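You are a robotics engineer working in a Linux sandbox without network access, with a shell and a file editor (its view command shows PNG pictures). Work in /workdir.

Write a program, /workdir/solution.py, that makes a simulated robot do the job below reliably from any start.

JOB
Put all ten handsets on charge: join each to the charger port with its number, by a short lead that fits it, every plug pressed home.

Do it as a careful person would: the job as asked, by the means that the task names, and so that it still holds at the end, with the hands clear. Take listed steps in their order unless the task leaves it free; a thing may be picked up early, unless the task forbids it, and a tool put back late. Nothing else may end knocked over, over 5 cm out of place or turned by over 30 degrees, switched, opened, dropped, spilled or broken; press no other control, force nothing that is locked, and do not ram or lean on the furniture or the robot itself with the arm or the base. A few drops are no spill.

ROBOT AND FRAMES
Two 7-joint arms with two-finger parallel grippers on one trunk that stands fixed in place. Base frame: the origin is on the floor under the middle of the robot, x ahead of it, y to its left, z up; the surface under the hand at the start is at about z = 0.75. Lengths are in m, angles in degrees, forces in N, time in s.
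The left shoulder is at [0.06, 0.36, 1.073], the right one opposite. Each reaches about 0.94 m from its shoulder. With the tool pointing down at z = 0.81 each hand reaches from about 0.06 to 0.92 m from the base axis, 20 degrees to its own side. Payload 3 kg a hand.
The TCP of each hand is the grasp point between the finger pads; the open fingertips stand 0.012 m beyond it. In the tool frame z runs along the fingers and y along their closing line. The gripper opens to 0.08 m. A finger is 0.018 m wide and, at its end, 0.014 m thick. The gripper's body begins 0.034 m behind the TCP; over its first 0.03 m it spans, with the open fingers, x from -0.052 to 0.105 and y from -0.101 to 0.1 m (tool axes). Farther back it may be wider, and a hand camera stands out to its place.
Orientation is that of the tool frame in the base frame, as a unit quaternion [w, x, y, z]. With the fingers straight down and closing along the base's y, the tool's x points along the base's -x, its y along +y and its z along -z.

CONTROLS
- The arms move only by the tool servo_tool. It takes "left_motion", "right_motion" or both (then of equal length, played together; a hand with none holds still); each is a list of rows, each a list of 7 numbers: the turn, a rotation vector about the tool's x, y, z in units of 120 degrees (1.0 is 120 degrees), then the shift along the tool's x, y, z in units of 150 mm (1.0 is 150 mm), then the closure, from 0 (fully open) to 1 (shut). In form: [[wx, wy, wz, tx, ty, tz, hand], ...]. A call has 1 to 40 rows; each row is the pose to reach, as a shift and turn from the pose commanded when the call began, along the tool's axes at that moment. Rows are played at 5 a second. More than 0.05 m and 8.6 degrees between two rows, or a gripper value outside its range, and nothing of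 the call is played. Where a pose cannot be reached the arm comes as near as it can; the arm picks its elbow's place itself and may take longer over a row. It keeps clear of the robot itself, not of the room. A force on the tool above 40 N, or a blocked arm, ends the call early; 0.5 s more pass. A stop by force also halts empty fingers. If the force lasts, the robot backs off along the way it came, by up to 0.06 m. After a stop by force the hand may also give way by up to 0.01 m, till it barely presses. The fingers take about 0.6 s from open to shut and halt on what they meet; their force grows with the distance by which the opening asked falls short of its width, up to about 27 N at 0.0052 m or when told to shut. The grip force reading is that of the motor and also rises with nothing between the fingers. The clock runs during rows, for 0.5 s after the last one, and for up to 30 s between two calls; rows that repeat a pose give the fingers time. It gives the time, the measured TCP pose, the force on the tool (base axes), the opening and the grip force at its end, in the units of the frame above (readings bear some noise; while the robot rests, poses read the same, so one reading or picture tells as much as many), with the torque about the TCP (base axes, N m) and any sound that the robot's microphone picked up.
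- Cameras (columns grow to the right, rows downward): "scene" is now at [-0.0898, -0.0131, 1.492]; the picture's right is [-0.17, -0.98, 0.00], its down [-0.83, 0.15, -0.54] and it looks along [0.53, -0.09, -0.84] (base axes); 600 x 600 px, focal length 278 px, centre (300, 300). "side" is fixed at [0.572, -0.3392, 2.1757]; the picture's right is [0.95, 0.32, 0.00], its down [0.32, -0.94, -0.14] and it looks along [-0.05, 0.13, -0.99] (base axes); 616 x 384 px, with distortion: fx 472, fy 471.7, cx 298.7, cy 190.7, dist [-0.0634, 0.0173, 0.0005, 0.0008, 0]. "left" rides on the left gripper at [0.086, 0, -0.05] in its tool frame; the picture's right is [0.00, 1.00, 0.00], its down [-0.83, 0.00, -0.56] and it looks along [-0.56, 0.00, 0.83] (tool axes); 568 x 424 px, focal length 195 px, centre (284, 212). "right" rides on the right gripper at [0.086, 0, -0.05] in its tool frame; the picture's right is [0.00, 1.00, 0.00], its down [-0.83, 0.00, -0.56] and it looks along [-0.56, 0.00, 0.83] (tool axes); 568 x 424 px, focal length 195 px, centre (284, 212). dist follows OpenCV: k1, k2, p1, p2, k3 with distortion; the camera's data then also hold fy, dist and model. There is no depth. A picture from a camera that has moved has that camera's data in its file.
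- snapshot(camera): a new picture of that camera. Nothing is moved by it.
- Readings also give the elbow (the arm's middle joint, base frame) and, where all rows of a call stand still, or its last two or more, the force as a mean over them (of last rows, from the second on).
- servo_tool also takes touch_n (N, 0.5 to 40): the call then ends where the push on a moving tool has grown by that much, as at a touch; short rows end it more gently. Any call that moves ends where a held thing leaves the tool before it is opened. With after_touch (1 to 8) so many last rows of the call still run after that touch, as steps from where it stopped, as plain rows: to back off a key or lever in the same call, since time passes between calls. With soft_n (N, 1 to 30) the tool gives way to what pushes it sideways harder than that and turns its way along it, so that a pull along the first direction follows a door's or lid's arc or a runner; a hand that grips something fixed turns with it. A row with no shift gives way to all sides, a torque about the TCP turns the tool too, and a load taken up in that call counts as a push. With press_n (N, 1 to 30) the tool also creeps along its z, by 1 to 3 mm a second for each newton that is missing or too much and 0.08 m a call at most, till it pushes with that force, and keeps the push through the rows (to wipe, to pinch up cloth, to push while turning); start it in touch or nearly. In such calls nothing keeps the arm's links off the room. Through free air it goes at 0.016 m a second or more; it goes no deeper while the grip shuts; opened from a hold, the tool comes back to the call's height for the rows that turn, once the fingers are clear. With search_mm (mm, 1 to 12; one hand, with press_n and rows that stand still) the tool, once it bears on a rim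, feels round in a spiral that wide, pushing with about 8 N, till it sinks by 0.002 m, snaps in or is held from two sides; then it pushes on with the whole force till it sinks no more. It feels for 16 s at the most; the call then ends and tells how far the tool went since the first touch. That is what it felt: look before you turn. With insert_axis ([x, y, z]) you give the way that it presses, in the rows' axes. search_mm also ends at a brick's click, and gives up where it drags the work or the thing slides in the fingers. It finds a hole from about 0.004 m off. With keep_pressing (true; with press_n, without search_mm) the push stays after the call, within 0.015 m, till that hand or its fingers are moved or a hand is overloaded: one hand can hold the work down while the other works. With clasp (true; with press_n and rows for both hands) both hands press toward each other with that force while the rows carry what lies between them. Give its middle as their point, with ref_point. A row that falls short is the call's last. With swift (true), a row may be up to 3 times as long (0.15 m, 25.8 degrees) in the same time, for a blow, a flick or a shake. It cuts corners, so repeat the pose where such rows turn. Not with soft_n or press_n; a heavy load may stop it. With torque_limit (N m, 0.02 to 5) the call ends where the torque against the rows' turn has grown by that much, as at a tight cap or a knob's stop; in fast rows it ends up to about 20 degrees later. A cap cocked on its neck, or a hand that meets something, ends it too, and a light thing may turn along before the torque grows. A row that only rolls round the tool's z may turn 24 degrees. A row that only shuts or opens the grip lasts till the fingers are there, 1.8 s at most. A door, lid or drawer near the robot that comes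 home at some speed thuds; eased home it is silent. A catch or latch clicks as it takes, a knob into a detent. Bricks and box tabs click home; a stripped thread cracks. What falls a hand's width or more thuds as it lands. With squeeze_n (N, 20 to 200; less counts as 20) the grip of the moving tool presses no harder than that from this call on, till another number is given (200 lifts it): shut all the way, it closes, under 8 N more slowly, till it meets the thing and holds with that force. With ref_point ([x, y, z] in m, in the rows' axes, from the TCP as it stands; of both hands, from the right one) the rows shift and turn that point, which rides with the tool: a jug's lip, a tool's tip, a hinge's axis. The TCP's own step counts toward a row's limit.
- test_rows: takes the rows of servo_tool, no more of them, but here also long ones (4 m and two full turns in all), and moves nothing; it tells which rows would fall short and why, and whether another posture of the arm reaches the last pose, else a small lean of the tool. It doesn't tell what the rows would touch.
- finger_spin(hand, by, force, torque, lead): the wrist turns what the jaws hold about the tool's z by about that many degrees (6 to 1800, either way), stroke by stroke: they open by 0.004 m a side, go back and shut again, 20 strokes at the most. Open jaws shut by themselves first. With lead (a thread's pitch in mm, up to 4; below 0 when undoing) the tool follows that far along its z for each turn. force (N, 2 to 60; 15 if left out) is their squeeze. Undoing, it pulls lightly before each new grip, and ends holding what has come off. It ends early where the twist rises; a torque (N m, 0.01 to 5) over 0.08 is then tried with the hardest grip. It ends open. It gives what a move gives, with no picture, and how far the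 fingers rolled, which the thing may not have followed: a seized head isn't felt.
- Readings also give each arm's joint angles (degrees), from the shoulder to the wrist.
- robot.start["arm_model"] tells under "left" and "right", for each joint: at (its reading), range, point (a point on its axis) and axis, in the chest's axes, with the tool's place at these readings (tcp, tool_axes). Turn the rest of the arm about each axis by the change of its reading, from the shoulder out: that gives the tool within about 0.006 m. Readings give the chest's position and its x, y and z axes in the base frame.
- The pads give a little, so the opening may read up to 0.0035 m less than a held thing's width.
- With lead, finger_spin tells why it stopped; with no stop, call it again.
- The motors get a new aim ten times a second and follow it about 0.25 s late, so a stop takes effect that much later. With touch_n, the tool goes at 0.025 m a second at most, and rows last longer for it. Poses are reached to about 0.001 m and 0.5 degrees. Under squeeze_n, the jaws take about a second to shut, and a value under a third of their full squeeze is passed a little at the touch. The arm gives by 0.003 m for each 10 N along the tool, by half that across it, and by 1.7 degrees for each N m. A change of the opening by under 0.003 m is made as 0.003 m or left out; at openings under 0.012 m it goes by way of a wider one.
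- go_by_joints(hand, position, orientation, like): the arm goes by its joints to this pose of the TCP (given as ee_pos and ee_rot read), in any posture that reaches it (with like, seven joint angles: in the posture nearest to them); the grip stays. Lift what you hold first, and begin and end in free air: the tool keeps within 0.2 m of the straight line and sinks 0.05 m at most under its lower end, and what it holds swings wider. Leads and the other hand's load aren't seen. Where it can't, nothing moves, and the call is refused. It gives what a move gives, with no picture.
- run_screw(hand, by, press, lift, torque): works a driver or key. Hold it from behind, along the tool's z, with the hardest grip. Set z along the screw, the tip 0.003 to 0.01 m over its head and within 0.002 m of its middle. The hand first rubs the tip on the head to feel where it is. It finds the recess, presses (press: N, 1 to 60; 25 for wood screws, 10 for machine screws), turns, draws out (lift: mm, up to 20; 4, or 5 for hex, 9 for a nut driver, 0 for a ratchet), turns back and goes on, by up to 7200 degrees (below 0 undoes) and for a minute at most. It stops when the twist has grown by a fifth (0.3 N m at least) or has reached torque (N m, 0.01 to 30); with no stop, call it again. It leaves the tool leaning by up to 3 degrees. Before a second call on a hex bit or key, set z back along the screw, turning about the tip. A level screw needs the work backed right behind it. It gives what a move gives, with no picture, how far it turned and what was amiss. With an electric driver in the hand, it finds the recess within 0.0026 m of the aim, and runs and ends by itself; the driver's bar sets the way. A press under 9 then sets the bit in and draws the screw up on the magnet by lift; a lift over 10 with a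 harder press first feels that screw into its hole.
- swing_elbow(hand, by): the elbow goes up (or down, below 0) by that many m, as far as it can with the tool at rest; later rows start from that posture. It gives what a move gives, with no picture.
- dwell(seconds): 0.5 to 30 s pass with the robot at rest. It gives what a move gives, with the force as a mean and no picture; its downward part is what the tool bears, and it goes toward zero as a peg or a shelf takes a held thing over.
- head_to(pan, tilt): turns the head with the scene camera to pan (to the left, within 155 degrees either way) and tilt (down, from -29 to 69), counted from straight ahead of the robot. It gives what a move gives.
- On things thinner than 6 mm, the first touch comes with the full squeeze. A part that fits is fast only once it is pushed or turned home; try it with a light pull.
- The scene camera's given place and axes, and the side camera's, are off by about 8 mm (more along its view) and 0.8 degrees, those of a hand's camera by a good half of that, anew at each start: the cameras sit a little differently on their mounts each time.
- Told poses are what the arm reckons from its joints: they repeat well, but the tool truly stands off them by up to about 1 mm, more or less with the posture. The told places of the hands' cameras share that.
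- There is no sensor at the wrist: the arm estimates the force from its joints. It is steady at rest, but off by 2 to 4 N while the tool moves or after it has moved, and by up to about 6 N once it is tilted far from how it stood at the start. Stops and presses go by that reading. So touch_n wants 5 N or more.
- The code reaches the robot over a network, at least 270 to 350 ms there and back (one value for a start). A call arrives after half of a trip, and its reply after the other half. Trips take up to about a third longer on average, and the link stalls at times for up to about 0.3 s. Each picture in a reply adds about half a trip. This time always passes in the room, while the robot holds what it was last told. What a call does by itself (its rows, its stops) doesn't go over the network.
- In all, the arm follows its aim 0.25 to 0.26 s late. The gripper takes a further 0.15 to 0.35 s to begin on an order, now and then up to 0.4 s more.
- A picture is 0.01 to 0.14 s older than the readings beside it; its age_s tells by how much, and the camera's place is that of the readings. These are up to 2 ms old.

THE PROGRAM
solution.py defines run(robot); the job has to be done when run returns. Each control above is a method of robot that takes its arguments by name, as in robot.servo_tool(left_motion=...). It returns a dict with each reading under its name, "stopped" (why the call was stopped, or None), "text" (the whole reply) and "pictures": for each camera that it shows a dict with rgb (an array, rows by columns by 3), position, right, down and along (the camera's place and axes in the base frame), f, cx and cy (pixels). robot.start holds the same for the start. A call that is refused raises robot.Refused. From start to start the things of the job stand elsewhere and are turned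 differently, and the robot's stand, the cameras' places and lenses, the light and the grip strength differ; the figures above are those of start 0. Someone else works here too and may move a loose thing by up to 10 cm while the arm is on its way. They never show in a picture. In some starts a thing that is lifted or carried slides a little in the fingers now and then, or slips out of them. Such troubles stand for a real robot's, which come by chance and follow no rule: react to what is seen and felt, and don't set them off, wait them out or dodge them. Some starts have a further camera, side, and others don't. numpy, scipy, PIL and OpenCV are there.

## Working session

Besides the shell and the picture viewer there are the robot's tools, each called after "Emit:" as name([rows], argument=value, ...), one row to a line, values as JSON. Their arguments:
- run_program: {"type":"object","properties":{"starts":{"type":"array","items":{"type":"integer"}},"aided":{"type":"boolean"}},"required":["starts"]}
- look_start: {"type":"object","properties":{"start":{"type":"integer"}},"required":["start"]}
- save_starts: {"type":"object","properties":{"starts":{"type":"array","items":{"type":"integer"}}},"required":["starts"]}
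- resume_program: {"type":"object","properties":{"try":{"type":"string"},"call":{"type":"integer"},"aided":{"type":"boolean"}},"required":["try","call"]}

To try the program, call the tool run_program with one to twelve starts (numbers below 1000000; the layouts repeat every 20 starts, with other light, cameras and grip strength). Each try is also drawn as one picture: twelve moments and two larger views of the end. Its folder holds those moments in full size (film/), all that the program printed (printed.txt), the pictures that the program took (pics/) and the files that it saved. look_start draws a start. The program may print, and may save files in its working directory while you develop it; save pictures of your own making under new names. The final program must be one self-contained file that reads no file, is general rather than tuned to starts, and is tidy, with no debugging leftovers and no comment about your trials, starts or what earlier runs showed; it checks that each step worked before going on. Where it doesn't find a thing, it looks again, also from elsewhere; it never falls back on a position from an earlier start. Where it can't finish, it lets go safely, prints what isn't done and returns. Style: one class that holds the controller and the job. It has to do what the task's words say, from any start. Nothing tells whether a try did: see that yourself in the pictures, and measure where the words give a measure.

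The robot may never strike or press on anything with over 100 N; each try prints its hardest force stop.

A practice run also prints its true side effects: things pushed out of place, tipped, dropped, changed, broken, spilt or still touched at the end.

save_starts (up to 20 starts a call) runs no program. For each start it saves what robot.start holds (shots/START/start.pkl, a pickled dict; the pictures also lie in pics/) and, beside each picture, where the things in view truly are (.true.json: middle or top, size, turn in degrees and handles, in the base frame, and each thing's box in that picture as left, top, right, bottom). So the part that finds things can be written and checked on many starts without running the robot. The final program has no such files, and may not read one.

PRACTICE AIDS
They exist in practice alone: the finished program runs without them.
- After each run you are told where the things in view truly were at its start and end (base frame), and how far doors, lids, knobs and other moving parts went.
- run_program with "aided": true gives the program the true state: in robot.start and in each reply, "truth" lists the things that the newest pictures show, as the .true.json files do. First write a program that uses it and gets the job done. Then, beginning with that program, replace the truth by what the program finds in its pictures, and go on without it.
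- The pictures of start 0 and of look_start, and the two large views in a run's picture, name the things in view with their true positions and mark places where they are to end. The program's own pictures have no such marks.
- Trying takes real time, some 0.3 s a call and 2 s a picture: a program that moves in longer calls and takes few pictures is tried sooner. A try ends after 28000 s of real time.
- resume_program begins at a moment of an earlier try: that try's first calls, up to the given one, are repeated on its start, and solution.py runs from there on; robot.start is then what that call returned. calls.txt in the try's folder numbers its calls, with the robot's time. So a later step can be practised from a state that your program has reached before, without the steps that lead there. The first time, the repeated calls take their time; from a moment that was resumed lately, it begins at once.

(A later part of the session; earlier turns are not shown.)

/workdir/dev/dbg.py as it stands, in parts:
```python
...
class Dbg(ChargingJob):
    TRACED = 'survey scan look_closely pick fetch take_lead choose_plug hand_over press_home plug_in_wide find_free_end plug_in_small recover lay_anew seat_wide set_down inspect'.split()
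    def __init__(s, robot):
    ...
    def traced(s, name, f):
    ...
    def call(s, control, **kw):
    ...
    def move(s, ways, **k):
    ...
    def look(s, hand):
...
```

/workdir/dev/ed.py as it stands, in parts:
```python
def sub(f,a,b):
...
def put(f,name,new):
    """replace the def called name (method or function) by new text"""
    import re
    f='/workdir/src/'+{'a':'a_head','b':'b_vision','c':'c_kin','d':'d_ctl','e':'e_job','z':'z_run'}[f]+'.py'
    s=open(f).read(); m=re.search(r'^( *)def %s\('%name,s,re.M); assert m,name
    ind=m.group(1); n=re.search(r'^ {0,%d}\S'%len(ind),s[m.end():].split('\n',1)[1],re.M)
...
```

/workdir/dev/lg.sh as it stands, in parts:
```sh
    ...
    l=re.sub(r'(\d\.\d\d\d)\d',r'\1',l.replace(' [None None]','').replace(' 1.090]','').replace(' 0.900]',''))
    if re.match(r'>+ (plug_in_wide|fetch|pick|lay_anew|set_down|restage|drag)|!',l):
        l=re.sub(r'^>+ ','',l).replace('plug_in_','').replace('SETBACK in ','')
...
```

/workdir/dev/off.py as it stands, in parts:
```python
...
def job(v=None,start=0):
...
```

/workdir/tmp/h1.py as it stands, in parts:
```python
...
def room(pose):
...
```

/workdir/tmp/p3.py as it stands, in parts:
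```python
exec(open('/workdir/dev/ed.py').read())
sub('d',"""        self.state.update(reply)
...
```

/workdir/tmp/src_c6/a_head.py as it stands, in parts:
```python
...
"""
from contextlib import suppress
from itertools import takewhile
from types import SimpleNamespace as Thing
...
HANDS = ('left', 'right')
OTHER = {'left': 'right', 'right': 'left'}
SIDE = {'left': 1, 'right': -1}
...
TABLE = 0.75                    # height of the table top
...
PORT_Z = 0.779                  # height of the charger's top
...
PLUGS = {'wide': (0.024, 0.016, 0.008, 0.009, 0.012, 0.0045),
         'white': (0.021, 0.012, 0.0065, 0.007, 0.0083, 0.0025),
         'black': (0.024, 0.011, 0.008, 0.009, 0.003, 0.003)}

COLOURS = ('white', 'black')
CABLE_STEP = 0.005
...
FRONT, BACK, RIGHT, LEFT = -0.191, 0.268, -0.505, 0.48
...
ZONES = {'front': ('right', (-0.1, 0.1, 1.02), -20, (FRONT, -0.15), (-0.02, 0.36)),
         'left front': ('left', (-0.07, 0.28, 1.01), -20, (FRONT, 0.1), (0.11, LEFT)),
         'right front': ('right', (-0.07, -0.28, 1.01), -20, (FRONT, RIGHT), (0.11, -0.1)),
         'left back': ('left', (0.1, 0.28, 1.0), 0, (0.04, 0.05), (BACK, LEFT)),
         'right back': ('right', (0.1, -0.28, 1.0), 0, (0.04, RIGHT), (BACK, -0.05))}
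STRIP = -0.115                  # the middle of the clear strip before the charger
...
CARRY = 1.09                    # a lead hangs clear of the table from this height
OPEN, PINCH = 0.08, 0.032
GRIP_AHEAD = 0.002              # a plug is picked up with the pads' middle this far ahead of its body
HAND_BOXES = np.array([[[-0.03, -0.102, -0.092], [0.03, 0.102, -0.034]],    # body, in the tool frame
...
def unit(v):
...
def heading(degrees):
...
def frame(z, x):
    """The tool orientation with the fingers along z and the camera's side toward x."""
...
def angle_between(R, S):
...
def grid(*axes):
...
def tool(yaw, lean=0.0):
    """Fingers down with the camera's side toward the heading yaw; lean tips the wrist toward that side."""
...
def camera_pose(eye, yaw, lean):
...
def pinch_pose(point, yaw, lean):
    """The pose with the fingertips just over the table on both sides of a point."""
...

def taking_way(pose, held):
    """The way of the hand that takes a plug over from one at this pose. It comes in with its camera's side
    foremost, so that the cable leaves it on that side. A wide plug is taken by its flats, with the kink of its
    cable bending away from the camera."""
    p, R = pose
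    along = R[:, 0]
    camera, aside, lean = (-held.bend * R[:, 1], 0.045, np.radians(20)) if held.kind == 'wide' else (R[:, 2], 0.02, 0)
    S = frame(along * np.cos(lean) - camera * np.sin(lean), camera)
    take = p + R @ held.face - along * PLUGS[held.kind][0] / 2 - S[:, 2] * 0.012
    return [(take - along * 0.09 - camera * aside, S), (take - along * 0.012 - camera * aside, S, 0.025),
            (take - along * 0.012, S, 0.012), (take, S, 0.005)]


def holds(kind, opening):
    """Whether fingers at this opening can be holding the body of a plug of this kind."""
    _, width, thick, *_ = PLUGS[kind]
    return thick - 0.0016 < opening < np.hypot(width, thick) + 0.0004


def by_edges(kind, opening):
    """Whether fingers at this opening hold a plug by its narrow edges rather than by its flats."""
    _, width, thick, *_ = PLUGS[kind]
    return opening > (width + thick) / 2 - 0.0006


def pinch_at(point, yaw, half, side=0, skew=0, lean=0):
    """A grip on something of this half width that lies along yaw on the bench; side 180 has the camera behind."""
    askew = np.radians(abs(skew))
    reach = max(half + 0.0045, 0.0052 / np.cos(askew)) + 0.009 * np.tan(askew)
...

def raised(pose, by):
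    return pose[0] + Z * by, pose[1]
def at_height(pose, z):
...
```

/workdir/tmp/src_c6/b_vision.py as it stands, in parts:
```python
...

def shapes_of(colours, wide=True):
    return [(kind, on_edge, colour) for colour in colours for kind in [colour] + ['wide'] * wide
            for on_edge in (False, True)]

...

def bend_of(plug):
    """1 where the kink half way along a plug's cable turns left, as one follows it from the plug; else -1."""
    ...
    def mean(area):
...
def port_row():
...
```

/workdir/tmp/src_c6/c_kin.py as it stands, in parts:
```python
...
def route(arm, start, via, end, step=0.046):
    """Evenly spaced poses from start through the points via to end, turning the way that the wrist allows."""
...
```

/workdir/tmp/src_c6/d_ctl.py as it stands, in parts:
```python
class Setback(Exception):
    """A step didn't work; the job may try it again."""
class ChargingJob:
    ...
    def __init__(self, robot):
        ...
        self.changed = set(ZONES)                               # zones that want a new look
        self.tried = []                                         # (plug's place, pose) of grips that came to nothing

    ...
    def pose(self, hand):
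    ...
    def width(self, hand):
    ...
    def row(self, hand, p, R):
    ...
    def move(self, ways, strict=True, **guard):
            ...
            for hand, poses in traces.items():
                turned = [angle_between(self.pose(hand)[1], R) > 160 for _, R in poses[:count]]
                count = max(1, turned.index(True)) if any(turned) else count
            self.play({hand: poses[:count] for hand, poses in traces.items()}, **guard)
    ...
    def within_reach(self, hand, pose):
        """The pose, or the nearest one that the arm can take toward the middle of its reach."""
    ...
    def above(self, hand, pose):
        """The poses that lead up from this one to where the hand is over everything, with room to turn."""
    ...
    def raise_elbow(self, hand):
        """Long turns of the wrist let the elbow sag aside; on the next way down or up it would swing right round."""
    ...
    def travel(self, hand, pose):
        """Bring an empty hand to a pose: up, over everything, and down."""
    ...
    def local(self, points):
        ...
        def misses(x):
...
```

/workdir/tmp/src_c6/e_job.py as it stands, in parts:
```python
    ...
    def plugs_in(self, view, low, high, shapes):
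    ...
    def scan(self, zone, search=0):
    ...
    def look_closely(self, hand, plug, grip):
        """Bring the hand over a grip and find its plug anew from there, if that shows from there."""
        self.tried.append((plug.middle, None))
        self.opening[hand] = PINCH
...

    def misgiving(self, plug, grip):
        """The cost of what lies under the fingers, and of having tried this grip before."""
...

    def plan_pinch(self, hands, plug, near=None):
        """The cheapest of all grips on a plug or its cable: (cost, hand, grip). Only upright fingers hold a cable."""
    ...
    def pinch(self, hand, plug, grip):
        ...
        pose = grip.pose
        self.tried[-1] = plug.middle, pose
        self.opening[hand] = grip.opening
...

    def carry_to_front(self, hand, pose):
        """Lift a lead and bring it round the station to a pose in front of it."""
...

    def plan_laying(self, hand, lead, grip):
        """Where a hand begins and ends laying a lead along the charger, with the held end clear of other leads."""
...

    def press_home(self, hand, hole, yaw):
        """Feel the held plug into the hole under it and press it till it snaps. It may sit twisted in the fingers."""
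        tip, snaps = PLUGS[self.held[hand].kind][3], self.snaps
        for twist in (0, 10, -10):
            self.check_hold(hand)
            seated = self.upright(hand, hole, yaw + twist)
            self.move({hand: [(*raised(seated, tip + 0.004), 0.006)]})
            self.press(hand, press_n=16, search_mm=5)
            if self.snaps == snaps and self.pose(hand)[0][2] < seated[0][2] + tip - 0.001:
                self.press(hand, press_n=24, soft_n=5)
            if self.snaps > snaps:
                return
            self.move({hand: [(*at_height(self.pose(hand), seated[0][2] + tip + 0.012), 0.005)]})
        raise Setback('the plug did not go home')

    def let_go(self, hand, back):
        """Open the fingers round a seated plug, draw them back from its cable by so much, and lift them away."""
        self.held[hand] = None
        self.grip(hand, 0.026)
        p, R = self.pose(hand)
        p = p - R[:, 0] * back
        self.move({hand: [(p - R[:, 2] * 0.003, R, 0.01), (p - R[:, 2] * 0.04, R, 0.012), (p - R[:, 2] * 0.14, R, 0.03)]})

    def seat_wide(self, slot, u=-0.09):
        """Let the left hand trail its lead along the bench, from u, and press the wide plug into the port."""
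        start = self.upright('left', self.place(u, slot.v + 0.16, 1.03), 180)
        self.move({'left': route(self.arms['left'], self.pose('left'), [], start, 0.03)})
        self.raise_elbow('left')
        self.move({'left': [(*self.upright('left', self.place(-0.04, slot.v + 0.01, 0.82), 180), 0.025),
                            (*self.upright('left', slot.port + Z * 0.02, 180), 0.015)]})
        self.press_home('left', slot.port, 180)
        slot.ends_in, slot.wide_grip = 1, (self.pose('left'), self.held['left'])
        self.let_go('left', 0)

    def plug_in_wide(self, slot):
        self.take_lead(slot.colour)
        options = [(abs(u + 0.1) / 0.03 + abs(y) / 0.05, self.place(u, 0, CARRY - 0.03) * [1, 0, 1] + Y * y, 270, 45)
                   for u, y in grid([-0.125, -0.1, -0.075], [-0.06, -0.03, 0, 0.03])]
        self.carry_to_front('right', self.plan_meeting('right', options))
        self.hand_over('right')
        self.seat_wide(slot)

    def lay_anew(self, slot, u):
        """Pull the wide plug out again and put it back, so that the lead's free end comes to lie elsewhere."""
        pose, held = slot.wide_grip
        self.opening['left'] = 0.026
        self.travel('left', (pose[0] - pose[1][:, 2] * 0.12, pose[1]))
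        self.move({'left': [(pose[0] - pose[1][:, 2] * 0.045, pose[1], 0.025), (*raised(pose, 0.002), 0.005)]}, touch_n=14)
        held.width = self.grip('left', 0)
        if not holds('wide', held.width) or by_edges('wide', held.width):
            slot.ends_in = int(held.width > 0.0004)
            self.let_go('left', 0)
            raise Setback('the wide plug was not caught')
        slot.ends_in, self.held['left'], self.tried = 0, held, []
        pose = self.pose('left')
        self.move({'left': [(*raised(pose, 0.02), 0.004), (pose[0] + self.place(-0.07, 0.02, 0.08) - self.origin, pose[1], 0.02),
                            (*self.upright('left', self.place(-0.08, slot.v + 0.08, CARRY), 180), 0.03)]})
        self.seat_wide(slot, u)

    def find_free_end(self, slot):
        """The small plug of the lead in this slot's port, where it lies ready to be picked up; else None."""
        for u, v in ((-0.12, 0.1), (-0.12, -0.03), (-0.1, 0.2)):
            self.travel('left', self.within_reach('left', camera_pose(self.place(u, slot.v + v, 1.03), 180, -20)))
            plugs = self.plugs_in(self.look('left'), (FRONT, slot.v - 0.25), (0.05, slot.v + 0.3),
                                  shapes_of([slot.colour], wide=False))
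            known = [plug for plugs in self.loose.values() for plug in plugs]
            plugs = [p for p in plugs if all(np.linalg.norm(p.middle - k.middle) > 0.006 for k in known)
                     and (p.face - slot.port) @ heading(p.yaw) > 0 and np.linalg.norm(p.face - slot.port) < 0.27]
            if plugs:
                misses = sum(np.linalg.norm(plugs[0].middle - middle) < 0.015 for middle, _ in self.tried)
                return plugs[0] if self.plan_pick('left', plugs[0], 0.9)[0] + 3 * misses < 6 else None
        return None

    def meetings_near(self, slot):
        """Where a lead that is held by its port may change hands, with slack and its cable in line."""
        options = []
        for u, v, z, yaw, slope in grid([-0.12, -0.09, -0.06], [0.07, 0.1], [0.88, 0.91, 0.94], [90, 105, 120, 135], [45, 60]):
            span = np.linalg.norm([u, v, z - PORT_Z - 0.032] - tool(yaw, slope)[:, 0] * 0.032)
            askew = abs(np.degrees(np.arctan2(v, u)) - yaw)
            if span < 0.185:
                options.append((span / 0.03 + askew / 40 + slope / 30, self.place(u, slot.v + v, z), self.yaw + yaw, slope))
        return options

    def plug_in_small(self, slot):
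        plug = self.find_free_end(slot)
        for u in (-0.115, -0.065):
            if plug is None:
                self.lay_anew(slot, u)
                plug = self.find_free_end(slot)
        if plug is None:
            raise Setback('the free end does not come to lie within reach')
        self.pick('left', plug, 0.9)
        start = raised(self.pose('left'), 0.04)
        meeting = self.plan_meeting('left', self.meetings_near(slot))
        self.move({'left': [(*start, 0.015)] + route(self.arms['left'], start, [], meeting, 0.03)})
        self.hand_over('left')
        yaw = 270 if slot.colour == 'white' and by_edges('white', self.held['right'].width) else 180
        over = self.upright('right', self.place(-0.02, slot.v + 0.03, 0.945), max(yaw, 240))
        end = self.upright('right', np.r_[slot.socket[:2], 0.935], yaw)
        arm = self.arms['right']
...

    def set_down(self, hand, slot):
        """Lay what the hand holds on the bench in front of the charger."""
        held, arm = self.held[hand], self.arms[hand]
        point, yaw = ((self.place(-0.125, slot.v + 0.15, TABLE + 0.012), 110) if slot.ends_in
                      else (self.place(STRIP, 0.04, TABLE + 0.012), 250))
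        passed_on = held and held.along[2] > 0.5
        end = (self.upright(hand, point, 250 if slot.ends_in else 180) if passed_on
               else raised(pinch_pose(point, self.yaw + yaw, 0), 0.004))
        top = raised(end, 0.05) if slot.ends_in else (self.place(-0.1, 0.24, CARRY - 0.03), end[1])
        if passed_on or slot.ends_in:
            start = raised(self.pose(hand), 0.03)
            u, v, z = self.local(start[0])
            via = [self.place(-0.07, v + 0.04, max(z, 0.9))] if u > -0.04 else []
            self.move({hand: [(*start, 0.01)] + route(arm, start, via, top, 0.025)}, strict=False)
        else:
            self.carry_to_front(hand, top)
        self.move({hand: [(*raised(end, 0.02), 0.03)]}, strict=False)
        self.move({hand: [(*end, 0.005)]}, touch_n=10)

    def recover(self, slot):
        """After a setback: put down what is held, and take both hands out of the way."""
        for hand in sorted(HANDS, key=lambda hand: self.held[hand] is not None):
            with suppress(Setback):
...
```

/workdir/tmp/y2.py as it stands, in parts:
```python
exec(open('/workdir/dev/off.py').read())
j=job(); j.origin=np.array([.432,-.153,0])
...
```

```bash
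cd /workdir; grep -rh "first touch" runs/025_start4/calls.txt | head -2; cat > tmp/ed1.py <<'E'
exec(open('/workdir/dev/ed.py').read())
sub('a',"from contextlib import suppress\n","import re\nfrom contextlib import suppress\n")
put('a','taking_way','''
def taking_way(pose, held):
    """The way of the hand that takes a plug over from one at this pose. It comes in with its camera's side
    foremost, so that the cable leaves it on that side. A wide plug is taken by its flats, and where there is a
    choice, with the kink of its cable bending away from the camera."""
    p, R = pose
    along, wide = R[:, 0], held.kind == 'wide'
    camera, aside = (-held.bend * R[:, 1], 0.045) if wide and by_edges('wide', held.width) else (R[:, 2], 0.02)
    lean = np.radians(PORT_LEAN * wide)
    S = frame(along * np.cos(lean) - camera * np.sin(lean), camera)
    take = p + R @ held.face - along * PLUGS[held.kind][0] / 2 - S[:, 2] * 0.012
    return [(take - along * 0.09 - camera * aside, S), (take - along * 0.012 - camera * aside, S, 0.025),
            (take - along * 0.012, S, 0.012), (take, S, 0.005)]


def wide_hold(deeper=0.0):
    """How a wide plug sits in the fingers that have taken it over."""
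    along = X * np.sin(np.radians(PORT_LEAN)) + Z * np.cos(np.radians(PORT_LEAN))
    return Thing(kind='wide', along=along, face=Z * 0.012 + along * (0.012 - deeper), width=PLUGS['wide'][2])


def upright(held, face, yaw, slip=0):
    """The pose that holds a plug tip down, with its face at this point and the camera toward yaw, if the plug has
    slipped round between the pads by so many degrees."""
    pads, turn = Z * 0.006, Rotation.from_rotvec(Y * np.radians(slip))
    R = tool(yaw, np.degrees(np.arctan2(held.along[0], held.along[2])) + slip)
    return face - R @ (pads + turn.apply(held.face - pads)), R
''')
sub('a',"GRIP_AHEAD =","PORT_LEAN = 20                  # over a port, the wrist leans away from the rack by so many degrees\nGRIP_AHEAD =")
sub('a',"def raised(pose, by):",'''def turned(pose, point, axis, degrees):
    turn = Rotation.from_rotvec(unit(axis) * np.radians(degrees)).as_matrix()
    return point + turn @ (pose[0] - point), turn @ pose[1]


def raised(pose, by):''')
sub('d',"turned = [angle_between","beyond = [angle_between")
sub('d',"max(1, turned.index(True)) if any(turned)","max(1, beyond.index(True)) if any(beyond)")
sub('d',"(plug's place, pose) of grips","(plug, pose) of grips")
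sub('b',"def bend_of(plug):",'''def course(plug):
    """Points on the bench along a plug and its cable."""
    points = np.vstack([plug.face[:2], plug.middle[:2], plug.cable[:, :2]])
    return np.c_[points, np.full(len(points), TABLE)]


def distances(points, others):
    """How far each point lies from the nearest of the others, seen from above."""
    return np.linalg.norm(points[:, None, :2] - others[:, :2], axis=2).min(1, initial=1.0)


def bend_of(plug):''')
sub('e',"self.tried.append((plug.middle, None))","self.tried.append((plug, None))")
sub('e',"self.tried[-1] = plug.middle, pose","self.tried[-1] = plug, pose")
sub('e',"    def misgiving(self, plug, grip):",'''    def misses(self, plug):
        return sum(np.linalg.norm(plug.middle - other.middle) < 0.015 for other, _ in self.tried)

    def misgiving(self, plug, grip):''')
put('e','plan_pinch','''
    def plan_pinch(self, hands, plug, toward=0, length=1.0, near=None):
        """The cheapest of all grips on a plug or on this length of its cable, to lay it down pointing toward the
        left (1) or right (-1): (cost, hand, grip). Only upright fingers hold a cable."""
        skews = [0, -20, 20, -40, 40]
        options = [(3 * (plug.kind != 'wide') + (skew / 28) ** 2 + abs(lean) / 25,
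                    pinch_at(plug.middle, plug.yaw, PLUGS[plug.kind][1] / 2, side, skew, lean))
                   for side, skew, lean in grid([0, 180], skews + [-52, 52, -62, 62], [0, -12, 10, 18, -28])]
        options += [(3 * (1 + (plug.kind != 'wide')) + 0.05 * i + (skew / 28) ** 2 + abs(lean) / 5,
                     pinch_at(np.r_[plug.cable[i, :2], 0], plug.cable[i, 2] + 180, 0.0035, side, skew, lean))
                    for i in range(3, min(len(plug.cable) - 2, int(length / CABLE_STEP)), 2)
                    for side, skew, lean in grid([0, 180], skews + [-55, 55, -69, 69], [0, -10, 10])]
        if near:
            options = [(cost + angle_between(near.pose[1], grip.pose[1]) / 45, grip) for cost, grip in options]
        best = np.inf, None, None
        for cost, grip in sorted(options, key=lambda option: option[0]):
            if cost >= best[0]:
                break
            cost += self.misgiving(plug, grip)
            for hand in hands:
                # Each wrist lays a lead down best with its camera toward its own side.
                total = cost + 1.5 * (SIDE[hand] * toward * heading(grip.side)[0] < 0)
                total += 0.3 * (SIDE[hand] * self.local(grip.pose[0])[1] < 0)
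                if total < best[0]:
                    total += self.trouble(hand, grip.pose, CARRY, grip.opening)
                    best = min(best, (total, hand, grip), key=lambda option: option[0])
        return best
''')
put('e','pick','''
    def grasp(self, plug, toward, length=1.0):
        """Take hold of a plug or its cable in any way; gives the hand and its grip."""
        cost, hand, grip = self.plan_pinch(HANDS, plug, toward, length)
        if grip:
            seen = self.look_closely(hand, plug, grip)
            new_cost, _, new_grip = self.plan_pinch([hand], seen, toward, length, grip)
            if new_cost < cost + 3 or np.linalg.norm(seen.middle - plug.middle) > 0.004:
                plug, grip = seen, new_grip
        if grip is None:
            raise Setback('the lead cannot be reached as it lies')
        self.pinch(hand, plug, grip)
        return hand, grip

    def pick(self, hand, plug, top):
        """Take a plug by the front of its body, ready to be passed on; False where a close look shows no room."""
        kind, bend = plug.kind, bend_of(plug)
        plug = self.look_closely(hand, plug, self.plan_pick(hand, plug, top)[1])
        cost, grip = self.plan_pick(hand, plug, top)
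        if cost > 8:
            return False
        self.pinch(hand, plug, grip)
        (p, R), width = self.pose(hand), self.width(hand)
        height = PLUGS[kind][2 if by_edges(kind, width) else 1]
        face = np.array([R[:, 0] @ (plug.face - p), 0, p[2] - TABLE - height / 2])
        self.held[hand] = Thing(kind=kind, face=face, along=X, width=width, bend=bend)
        askew = kind == 'wide' and abs(width - PLUGS[kind][2 if plug.on_edge else 1]) > 0.002
        if askew or not holds(kind, width):
            raise Setback('the plug does not lie squarely in the fingers')
        return True
''')
put('e','carry_to_front','''
    def carry_to_front(self, hand, pose, plug=None):
        """Lift a lead, drawing it out by the plug as that lay, and bring it round the station to a pose in front."""
        arm = self.arms[hand]
        u, v, _ = self.local(self.pose(hand)[0])
        draw = plug and (u > -0.06 or heading(plug.yaw - self.yaw)[1] * v < 0)
        way = self.drawing_way(hand, 0.28 if draw else 0.01, 0.9)
        u, v, _ = self.local(way[-1][0])
        start, via = at_height(way[-1], CARRY), []
        if u > -0.06:
            aside = max(np.sign(v) * max(abs(v), 0.29), RIGHT + 0.14)
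            start, via = (self.place(min(u, BACK - 0.14), aside, CARRY), start[1]), [self.place(STRIP, aside, CARRY)]
        way.append((*at_height(way[-1], max(way[-1][0][2], 0.99)), 0.035))
        for p, R in [start, *route(arm, start, via, pose, 0.035)]:
            # The arm folds up too tightly unless it passes high before its own shoulder.
            arch = min(0.41 - np.linalg.norm((p - arm.points[0])[:2]), np.linalg.norm(p - pose[0]))
            way.append((p + Z * np.clip(arch, 0, 0.08), R, 0.04))
        self.move({hand: way})
        self.raise_elbow(hand)
''')
put('e','plan_laying','''
    def plan_laying(self, hand, grip, spots, lying, rise, picker=None):
        """Where a hand begins and ends laying a lead down: at the cheapest of the spots (cost, point, heading) that
        is clear of the points lying there and that the picker can get at, from so far over and beside it."""
        options = [(cost + max(0, 0.06 - distances(point[None], lying)[0]) / 0.01 + abs(lean - grip.lean) / 30,
                    point, yaw, lean) for cost, point, yaw in spots for lean in sorted({0, grip.lean})]
        best = np.inf, None, None
        for cost, point, yaw, lean in sorted(options, key=lambda option: option[0]):
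            if cost >= best[0]:
                break
            end = raised(pinch_pose(point, yaw + grip.side, lean), 0.002 + 0.02 * abs(np.radians(lean - grip.lean)))
            start = min(((end[0] + rise, tool(yaw + grip.side + turn, lean)) for turn in (0, -25, 25)),
                        key=lambda pose: self.strain(hand, pose))
            cost += self.trouble(hand, end, 0.8) + self.strain(hand, start)
            cost += min(3, self.strain(hand, (end[0] + rise / 2, end[1])))
            if picker:
                cost += min(8, self.trouble(picker, pinch_pose(point + heading(yaw) * 0.02, yaw, 0), CARRY))
            best = min(best, (cost, start, end), key=lambda option: option[0])
        if best[1] is None:
            raise Setback('there is no place to lay the lead')
        return best[1:]

    def lay_down(self, hand, end):
        self.move({hand: route(self.arms[hand], self.pose(hand), [], raised(end, 0.02), 0.03)})
        with suppress(Setback):     # the lead may meet the bench early
            self.move({hand: [(*end, 0.005)]}, touch_n=14)
        self.grip(hand, self.width(hand) + 0.013)
''')
put('e','fetch','''
    def fetch(self, plug, picker):
        """Bring a lead to the front of the station and lay it along the charger, the wide plug toward the picker's
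        side. A lead that can only be had by its cable is just drawn some way along the bench."""
        wide = plug.kind == 'wide'
        toward = SIDE[picker] if wide else -np.sign(self.local(plug.middle)[1])
        hand, grip = self.grasp(plug, toward)
        self.disturb(plug.middle)
        if self.width(hand) < 0.0045:
            self.move({hand: self.drawing_way(hand, 0.19, 0)}, strict=False)
            self.grip(hand, 0.016)
            point = self.pose(hand)[0]
        else:
            spots = [(abs(turn) / 50 + abs(v - toward * (0.05 if wide else 0.15)) / 0.3,
                      self.place(-0.125, v, 0), self.yaw + toward * (95 + turn))
                     for v, turn in grid(np.arange(-0.17, 0.3, 0.025), [0, 20, -25]) if v - toward * 0.3 < LEFT]
            others = [course(other) for plugs in self.loose.values() for other in plugs]
            others = [points for points in others if (distances(points, course(plug)) < 0.005).sum() < 5]
            rise = self.place(0.025, -toward * 0.2, CARRY - 0.045 - TABLE) - self.origin
            start, end = self.plan_laying(hand, grip, spots, np.vstack([np.zeros((0, 3)), *others]), rise, wide and picker)
            self.carry_to_front(hand, start, plug)
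            self.lay_down(hand, end)
            point = self.place(STRIP, 0.1, 0) if wide else end[0] - heading(self.yaw + 90) * toward * 0.25
        self.disturb(self.pose(hand)[0])
        self.scan(min(ZONES, key=lambda zone: np.linalg.norm((self.local(point) - ZONES[zone][1])[:2])))
''')
put('e','take_lead','''
    def take_lead(self, slot):
        """Pick up a lead for this slot by its wide plug; gives the hand and the plug as it lay."""
        takers = self.takers(slot)
        for fetches in range(8):
            plug = self.choose_plug(slot.colour, SIDE[takers[0]])
            # From the hand on the side of the cable's bend, the other one takes the plug the right way round.
            givers = sorted((OTHER[hand] for hand in takers), key=lambda hand: SIDE[hand] != bend_of(plug))
            if plug.kind == 'wide' and (fetches > 1 or not plug.on_edge):
                cost, hand = min((self.plan_pick(hand, plug, CARRY)[0] + 1.5 * i, hand) for i, hand in enumerate(givers))
                if cost < 3 + 0.5 * fetches and self.pick(hand, plug, CARRY):
                    self.disturb(plug.middle)
                    return hand, plug
            self.fetch(plug, givers[0])
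        raise Setback('no lead could be laid ready')
''')
put('e','choose_plug','''
    def choose_plug(self, colour, side):
        """A plug of this colour that a hand can get at, from a fresh look. Leads before the charger come first,
        then those on this side of it, then the others, each from the front to the back."""
        def rank(plug):
            u, v, _ = self.local(course(plug)).T
            unready = plug.kind != 'wide' or plug.on_edge
            before = ((u < -0.02) & (abs(v) < 0.17)).any()
            place = u[1] - 0.6 + 0.2 * unready if before else u[1] + 0.4 * (side * v[1] < 0) + 0.8 * unready
            small_ones = sum(other.kind != 'wide' for other, _ in self.tried)
            return place + 0.3 * max(0, self.misses(plug) - 1) + 0.9 * small_ones * (plug.kind != 'wide')

        for search in range(3):
            for _ in range(len(ZONES) + 1):
                seen = [(rank(plug), zone, plug) for zone, plugs in self.loose.items() for plug in plugs
                        if plug.colour == colour]
                seen += [(-1 if zone == 'front' else ZONES[zone][3][0] + 0.4 * (side * ZONES[zone][1][1] < 0), zone, None)
                         for zone in self.changed if zone == 'front' or zone not in self.loose]
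                for _, zone, plug in sorted(seen, key=lambda entry: entry[0]):
                    if zone in self.changed:
                        self.scan(zone, search)
                        break
                    if self.plan_pinch(HANDS, plug)[0] < 15 + 5 * search:
                        return plug
                else:
                    break
            self.loose, self.changed = {}, set(ZONES)
        raise Setback(f'no loose {colour} lead was found')
''')
put('e','upright','')
put('e','press','''
    def press(self, hand, poses, **how):
        """Press the held plug straight down through these poses; gives how far a search let it sink."""
        reply = self.call('servo_tool', **{hand + '_motion': [self.row(hand, *pose) for pose in poses]},
                          insert_axis=(-self.pose(hand)[1][2]).tolist(), **how)
        if not reply['stopped']:        # the hand's aim still lies below it, by as much as the arm gave
            self.move({hand: [raised(self.pose(hand), 0.0004 * self.state[hand + '_force'][2])]})
        went = re.search(r'first touch.*\\[.*,(.*)\\]', reply['text'])
        return -float(went.group(1)) if went else 0.0
''')
put('e','press_home','''
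    def press_home(self, hand, hole, yaw):
        """Feel the held plug into the hole under it and press it till it snaps, rocking it where it jams on the way.
        Each further attempt allows for another way in which it may have slipped or twisted in the fingers."""
        held, snaps = self.held[hand], self.snaps
        tip = PLUGS[held.kind][3]
        for slip, twist in ATTEMPTS[held.kind]:
            self.check_hold(hand)
            seated = upright(held, hole, self.yaw + yaw + twist, slip)
            self.move({hand: [(*raised(seated, tip + 0.005), 0.006)]})
            sunk = self.press(hand, [self.pose(hand)] * 10, press_n=20, search_mm=5)
            p, R = self.pose(hand)
            if self.snaps == snaps and sunk > 0.0015 and p[2] > seated[0][2] - 0.007:
                leans = np.r_[0, 0, 6 * np.sin(np.linspace(0, 2 * np.pi, 13))]
                self.press(hand, [turned((p, R), p + R @ held.face, R[:, 1], lean) for lean in leans], press_n=22)
            if self.snaps > snaps:
                return
            self.move({hand: [(*at_height(self.pose(hand), seated[0][2] + tip + 0.012), 0.005)]})
        raise Setback('the plug did not go home')
''')
sub('a',"COLOURS = (",'''# Degrees by which a plug may have slipped round between the pads, and twisted, in the order that they are tried.
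ATTEMPTS = {'wide': ((0, 0), (8, 0), (-6, 0), (0, 0), (16, 0), (4, 0)),
            'white': ((0, 0), (-8, 0), (8, 0), (-16, 0), (16, 0), (0, 12), (0, -12)),
            'black': ((0, 0), (-8, 0), (8, 0), (-16, 0), (16, 0), (-24, 0))}

COLOURS = (''')
put('e','let_go','''
    def let_go(self, hand, back):
        """Open the fingers round a seated plug, draw them back from its cable by so much, and lift them away."""
        self.held[hand] = None
        self.grip(hand, 0.026)
        p, R = self.pose(hand)
        p = p - R[:, 0] * back
        clear = min([(p - R[:, 2] * 0.14, R), (p + Z * 0.14, R)], key=lambda pose: self.strain(hand, pose) > 0.6)
        self.move({hand: [(p - R[:, 2] * 0.003, R, 0.01), (p - R[:, 2] * 0.04, R, 0.012), (*clear, 0.03)]}, strict=False)

    def trailing_way(self, hand, slot, held, u=-0.09):
        """The poses by which a hand trails its lead along the bench, from u, and brings the wide plug over a port."""
        way = [min((upright(held, self.place(du, slot.v + dv, z), self.yaw + 180, slip) for slip in (0, -10, -20)),
                   key=lambda pose: self.strain(hand, pose))
               for du, dv, z in ((u, 0.16, 1.03), (u / 2 - 0.02, 0.085, 0.925), (-0.04, 0.01, 0.82))]
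        return way + [upright(held, slot.port + Z * 0.02, self.yaw + 180)]

    def takers(self, slot):
        """The hands that can bring a wide plug to this slot's port."""
        seated = upright(wide_hold(), slot.port, self.yaw + 180)
        strains = {hand: 2 * self.strain(hand, seated) + np.mean(
            [min(3, self.strain(hand, pose)) for pose in self.trailing_way(hand, slot, wide_hold())]) for hand in HANDS}
        return [hand for hand in HANDS if strains[hand] <= max(0.12, min(strains.values()))]
''')
put('e','seat_wide','''
    def seat_wide(self, hand, slot, u=-0.09):
        """Trail the held lead along the bench, from u, and press its wide plug into the port."""
        arm, held, (p, R) = self.arms[hand], self.held[hand], self.pose(hand)
        start, *trail, over = self.trailing_way(hand, slot, held, u)
        way = [(p, R)]
        if R[0, 0] > 0.5:       # rolled round camera down, the hanging cable stays off the fingers
            way = route(arm, (p, R), [], turned((p, R), p, R @ held.along, 180))
        self.move({hand: way + route(arm, way[-1], [], start, 0.03)})
        self.raise_elbow(hand)
        self.move({hand: [(*pose, 0.025) for pose in trail] + [(*over, 0.015)]})
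        self.press_home(hand, slot.port, 180)
        slot.ends_in = 1
        self.let_go(hand, 0)
''')
put('e','plug_in_wide','''
    def plug_in_wide(self, slot):
        giver, plug = self.take_lead(slot)
        side = SIDE[giver]
        options = [(abs(u + 0.1) / 0.03 + abs(y) / 0.05, self.place(u, 0, CARRY - 0.03) * [1, 0, 1] + Y * side * y,
                    side * 90, 45) for u, y in grid([-0.125, -0.1, -0.075], [0.06, 0.03, 0, -0.03])]
        self.carry_to_front(giver, self.plan_meeting(giver, options), plug)
        self.hand_over(giver)
        self.seat_wide(OTHER[giver], slot)
''')
put('e','lay_anew','''
    def lay_anew(self, slot, u):
        """Pull the wide plug out again and put it back, so that the lead's free end comes to lie elsewhere.
        It takes a deep grip, or the pull draws the plug out of the fingers."""
        hand, held = self.takers(slot)[0], wide_hold(0.005)
        p, R = upright(held, slot.port, self.yaw + 180)
        self.opening[hand] = 0.026
        self.travel(hand, self.within_reach(hand, (p - R[:, 2] * 0.12, R)))
        self.move({hand: [(p - R[:, 2] * 0.045, R, 0.025), (p, R, 0.005)]}, touch_n=14)
        held.width = self.grip(hand, 0)
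        if not holds('wide', held.width) or by_edges('wide', held.width):
            slot.ends_in = int(held.width > 0.0004)
            self.let_go(hand, 0)
            raise Setback('the wide plug was not caught')
        slot.ends_in, self.held[hand], self.tried = 0, held, []
        start, middle, *_ = self.trailing_way(hand, slot, held, u)
        self.move({hand: [(p + Z * 0.025, R, 0.004), (*middle, 0.02), (*raised(start, 0.06), 0.03)]})
        self.seat_wide(hand, slot, u)

    def lay_out(self, slot, plug):
        """Move the free end of a lead in its port to a clear spot where it can be picked up."""
        marked = plug.plan.points[::3, ::3][plug.plan.marks[::3, ::3, 2] > 0.7]
        lying = marked[distances(marked, course(plug)) > 0.012]
        spots = [(abs(u + 0.115) / 0.05 + abs(v - 0.12) / 0.08 + abs(yaw - 105) / 50, self.place(u, slot.v + v, 0), self.yaw + yaw)
                 for u, v, yaw in grid([-0.15, -0.125, -0.1, -0.075], [0.04, 0.08, 0.12, 0.16], [85, 105, 130])
                 if np.hypot(u, v) < 0.185]
        hand, grip = self.grasp(plug, 1, 0.04)
        start, end = self.plan_laying(hand, grip, spots, lying, Z * 0.05, 'left')
        lifted = raised(self.pose(hand), 0.05)
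        self.move({hand: [(*lifted, 0.015)] + route(self.arms[hand], lifted, [], start, 0.025)})
        self.lay_down(hand, end)
''')
put('e','find_free_end','''
    def find_free_end(self, slot):
        """The small plug of the lead in this slot's port, or None. Other leads may lie about there."""
        def doubt(plug):
            known = any(np.linalg.norm(plug.middle - p.middle) < 0.006 for plugs in self.loose.values() for p in plugs)
            loose = any((distances(course(plug), course(p)) < 0.004).sum() > 10 for p in seen if p.kind == 'wide')
            inward = (plug.face - slot.port) @ heading(plug.yaw) < 0
            return distances(slot.port[None], course(plug))[0] + 0.1 * inward + 0.15 * known + 0.3 * loose

        shapes = [(slot.colour, False, slot.colour), (slot.colour, True, slot.colour), ('wide', False, slot.colour)]
        for u, v in ((-0.12, 0.1), (-0.12, -0.03), (-0.1, 0.2)):
            self.opening['left'] = PINCH
            self.travel('left', self.within_reach('left', camera_pose(self.place(u, slot.v + v, 1.03), 180, -20)))
            seen = self.plugs_in(self.look('left'), (FRONT, slot.v - 0.25), (0.05, slot.v + 0.3), shapes)
            ends = [p for p in seen if p.kind != 'wide' and np.linalg.norm(p.face - slot.port) < 0.29 and doubt(p) < 0.25]
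            if ends:
                return min(ends, key=lambda plug: doubt(plug) - 0.3 * plug.score)
        return None

    def take_free_end(self, slot):
        for u in (None, None, -0.115, None, -0.065, None):
            plug = self.find_free_end(slot)
            if plug and self.plan_pick('left', plug, 0.9)[0] + 3 * self.misses(plug) < 6 and self.pick('left', plug, 0.9):
                return
            if plug and u is None and self.plan_pinch(HANDS, plug, 1, 0.04)[0] < 18:
                self.lay_out(slot, plug)
            else:
                self.lay_anew(slot, u or -0.09)
        raise Setback('the free end does not come to lie within reach')
''')
put('e','plug_in_small','''
    def plug_in_small(self, slot):
        self.take_free_end(slot)
        start = raised(self.pose('left'), 0.04)
        meeting = self.plan_meeting('left', self.meetings_near(slot))
        self.move({'left': [(*start, 0.015)] + route(self.arms['left'], start, [], meeting, 0.03)})
        self.hand_over('left')
        arm, held = self.arms['right'], self.held['right']
        yaw = 270 if slot.colour == 'white' and by_edges('white', held.width) else 180
        over = upright(held, self.place(-0.02, slot.v + 0.03, 0.945), self.yaw + max(yaw, 240))
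        end = upright(held, np.r_[slot.socket[:2], 0.935], self.yaw + yaw)
        self.move({'right': route(arm, self.pose('right'), [], over, 0.03) + route(arm, over, [], end, 0.03)})
        self.press_home('right', slot.socket, yaw)
        slot.ends_in = 2
        self.let_go('right', 0.016)
''')
put('e','set_down','''
    def set_down(self, hand, slot):
        """Lay what the hand holds on the bench in front of the charger. A plug that points along the fingers is let
        go aslant, with the cable hanging from the lower side: it could catch on a finger otherwise."""
        arm, held, side = self.arms[hand], self.held[hand], SIDE[hand]
        passed_on = held and held.along[2] > 0.5
        toward = 1 if slot.ends_in else -side if passed_on else side
        point = self.place(-0.125, slot.v + 0.12, 0) if slot.ends_in else self.place(STRIP, 0, 0) * X + Y * toward * 0.05
        ends = ([(point + Z * 0.82, tool(side * yaw, lean)) for lean in (45, 30, 15) for yaw in (90, 65)] if passed_on
                else [raised(pinch_pose(point, side * yaw, 0), 0.004) for yaw in (100, 130)])
        end = min(ends, key=lambda pose: self.strain(hand, pose))
        top = raised(end, 0.05) if slot.ends_in else at_height((end[0] - Y * toward * 0.18, end[1]), CARRY - 0.02)
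        if passed_on or slot.ends_in:
            start = raised(self.pose(hand), 0.03)
            u, v, z = self.local(start[0])
            via = [self.place(-0.07, v + 0.04, max(z, 0.9))] if u > -0.04 else []
            self.move({hand: [(*start, 0.01)] + route(arm, start, via, top, 0.025)}, strict=False)
        else:
            self.carry_to_front(hand, top)
        self.lay_down(hand, end)
        self.grip(hand, OPEN if passed_on else PINCH)
''')
sub('e',"""                self.grip(hand, 0.026)
                p, R = self.pose(hand)
                if p[2] < 1.3:""","""                self.grip(hand, max(self.opening[hand], 0.026))
                p, R = self.pose(hand)
                if p[2] < 1.3:""")
sub('b','''def shapes_of(colours, wide=True):
    return [(kind, on_edge, colour) for colour in colours for kind in [colour] + ['wide'] * wide
            for on_edge in (False, True)]''','''def shapes_of(colours):
    return [(kind, on_edge, colour) for colour in colours for kind in (colour, 'wide') for on_edge in (False, True)]''')
E
python3 tmp/ed1.py; sed -i "s/lay_anew seat_wide/lay_anew lay_out seat_wide/" dev/dbg.py; sed -i "s/lay_anew|set_down/lay_anew|lay_out|set_down/" dev/lg.sh; cat > tmp/y1.py <<'E'
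exec(open('/workdir/dev/off.py').read())
j=job()
for x in (.432,.481,.53):
  for y in (-.103,-.153,-.203):
    j.origin=np.array([x,y,0]); j.yaw=0; out=[]
    for _,v in port_row():
        slot=Thing(v=v,port=j.place(0,v,PORT_Z)); T=j.takers(slot)
        out.append(' '.join(h[0]+''.join('X' if s==np.inf else '.' if s==0 else str(int(s*10)) for s in [j.strain(h,p) for p in j.trailing_way(h,slot,wide_hold())]).replace('....','') for h in T))
    print(x,y,' | '.join(out))
E
python3 tmp/y1.py; grep -h "first touch" -r runs/02*/printed.txt runs/00*/printed.txt | head -3; grep -n "first touch" dev/*.py | head
```

```text
0.432 -0.103 r | l0... r | l r | l r | l r | l | l | l | l | l
0.432 -0.153 l r | l r | l r | l | l | l | l | l | l | l
0.432 -0.203 l r | l r | l | l | l | l | l | l | l | l
0.481 -0.103 l r | l r | l r | l r | l r | l r | l r | l r | l r | l
0.481 -0.153 l r | l r | l r | l r | l r | l r | l r | l r...0 | l | l
0.481 -0.203 l r | l r | l r | l r | l r | l r | l | l | l | r.435
0.53 -0.103 l r | l r | l r | l r | l r | l r | l r | l r | l r | l r
0.53 -0.153 l r | l r | l r | l r | l r | l r | l r | l r | l r | l r
0.53 -0.203 l r | l r | l r | l r | l r | l r | l r | l r | r | r
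the right tool went since the first touch: [0.0003, 0.0001, -0.0079]
the right tool went since the first touch: [-0.0015, 0.001, -0.0054]
dev/dbg.py:47:        extra = [l.replace('tool went since the first touch','') for l in txt.split('\n') if 'heard' in l or 'first touch' in l or 'search' in l or 'short' in l[:60] or 'reach' in l[:80]]
```

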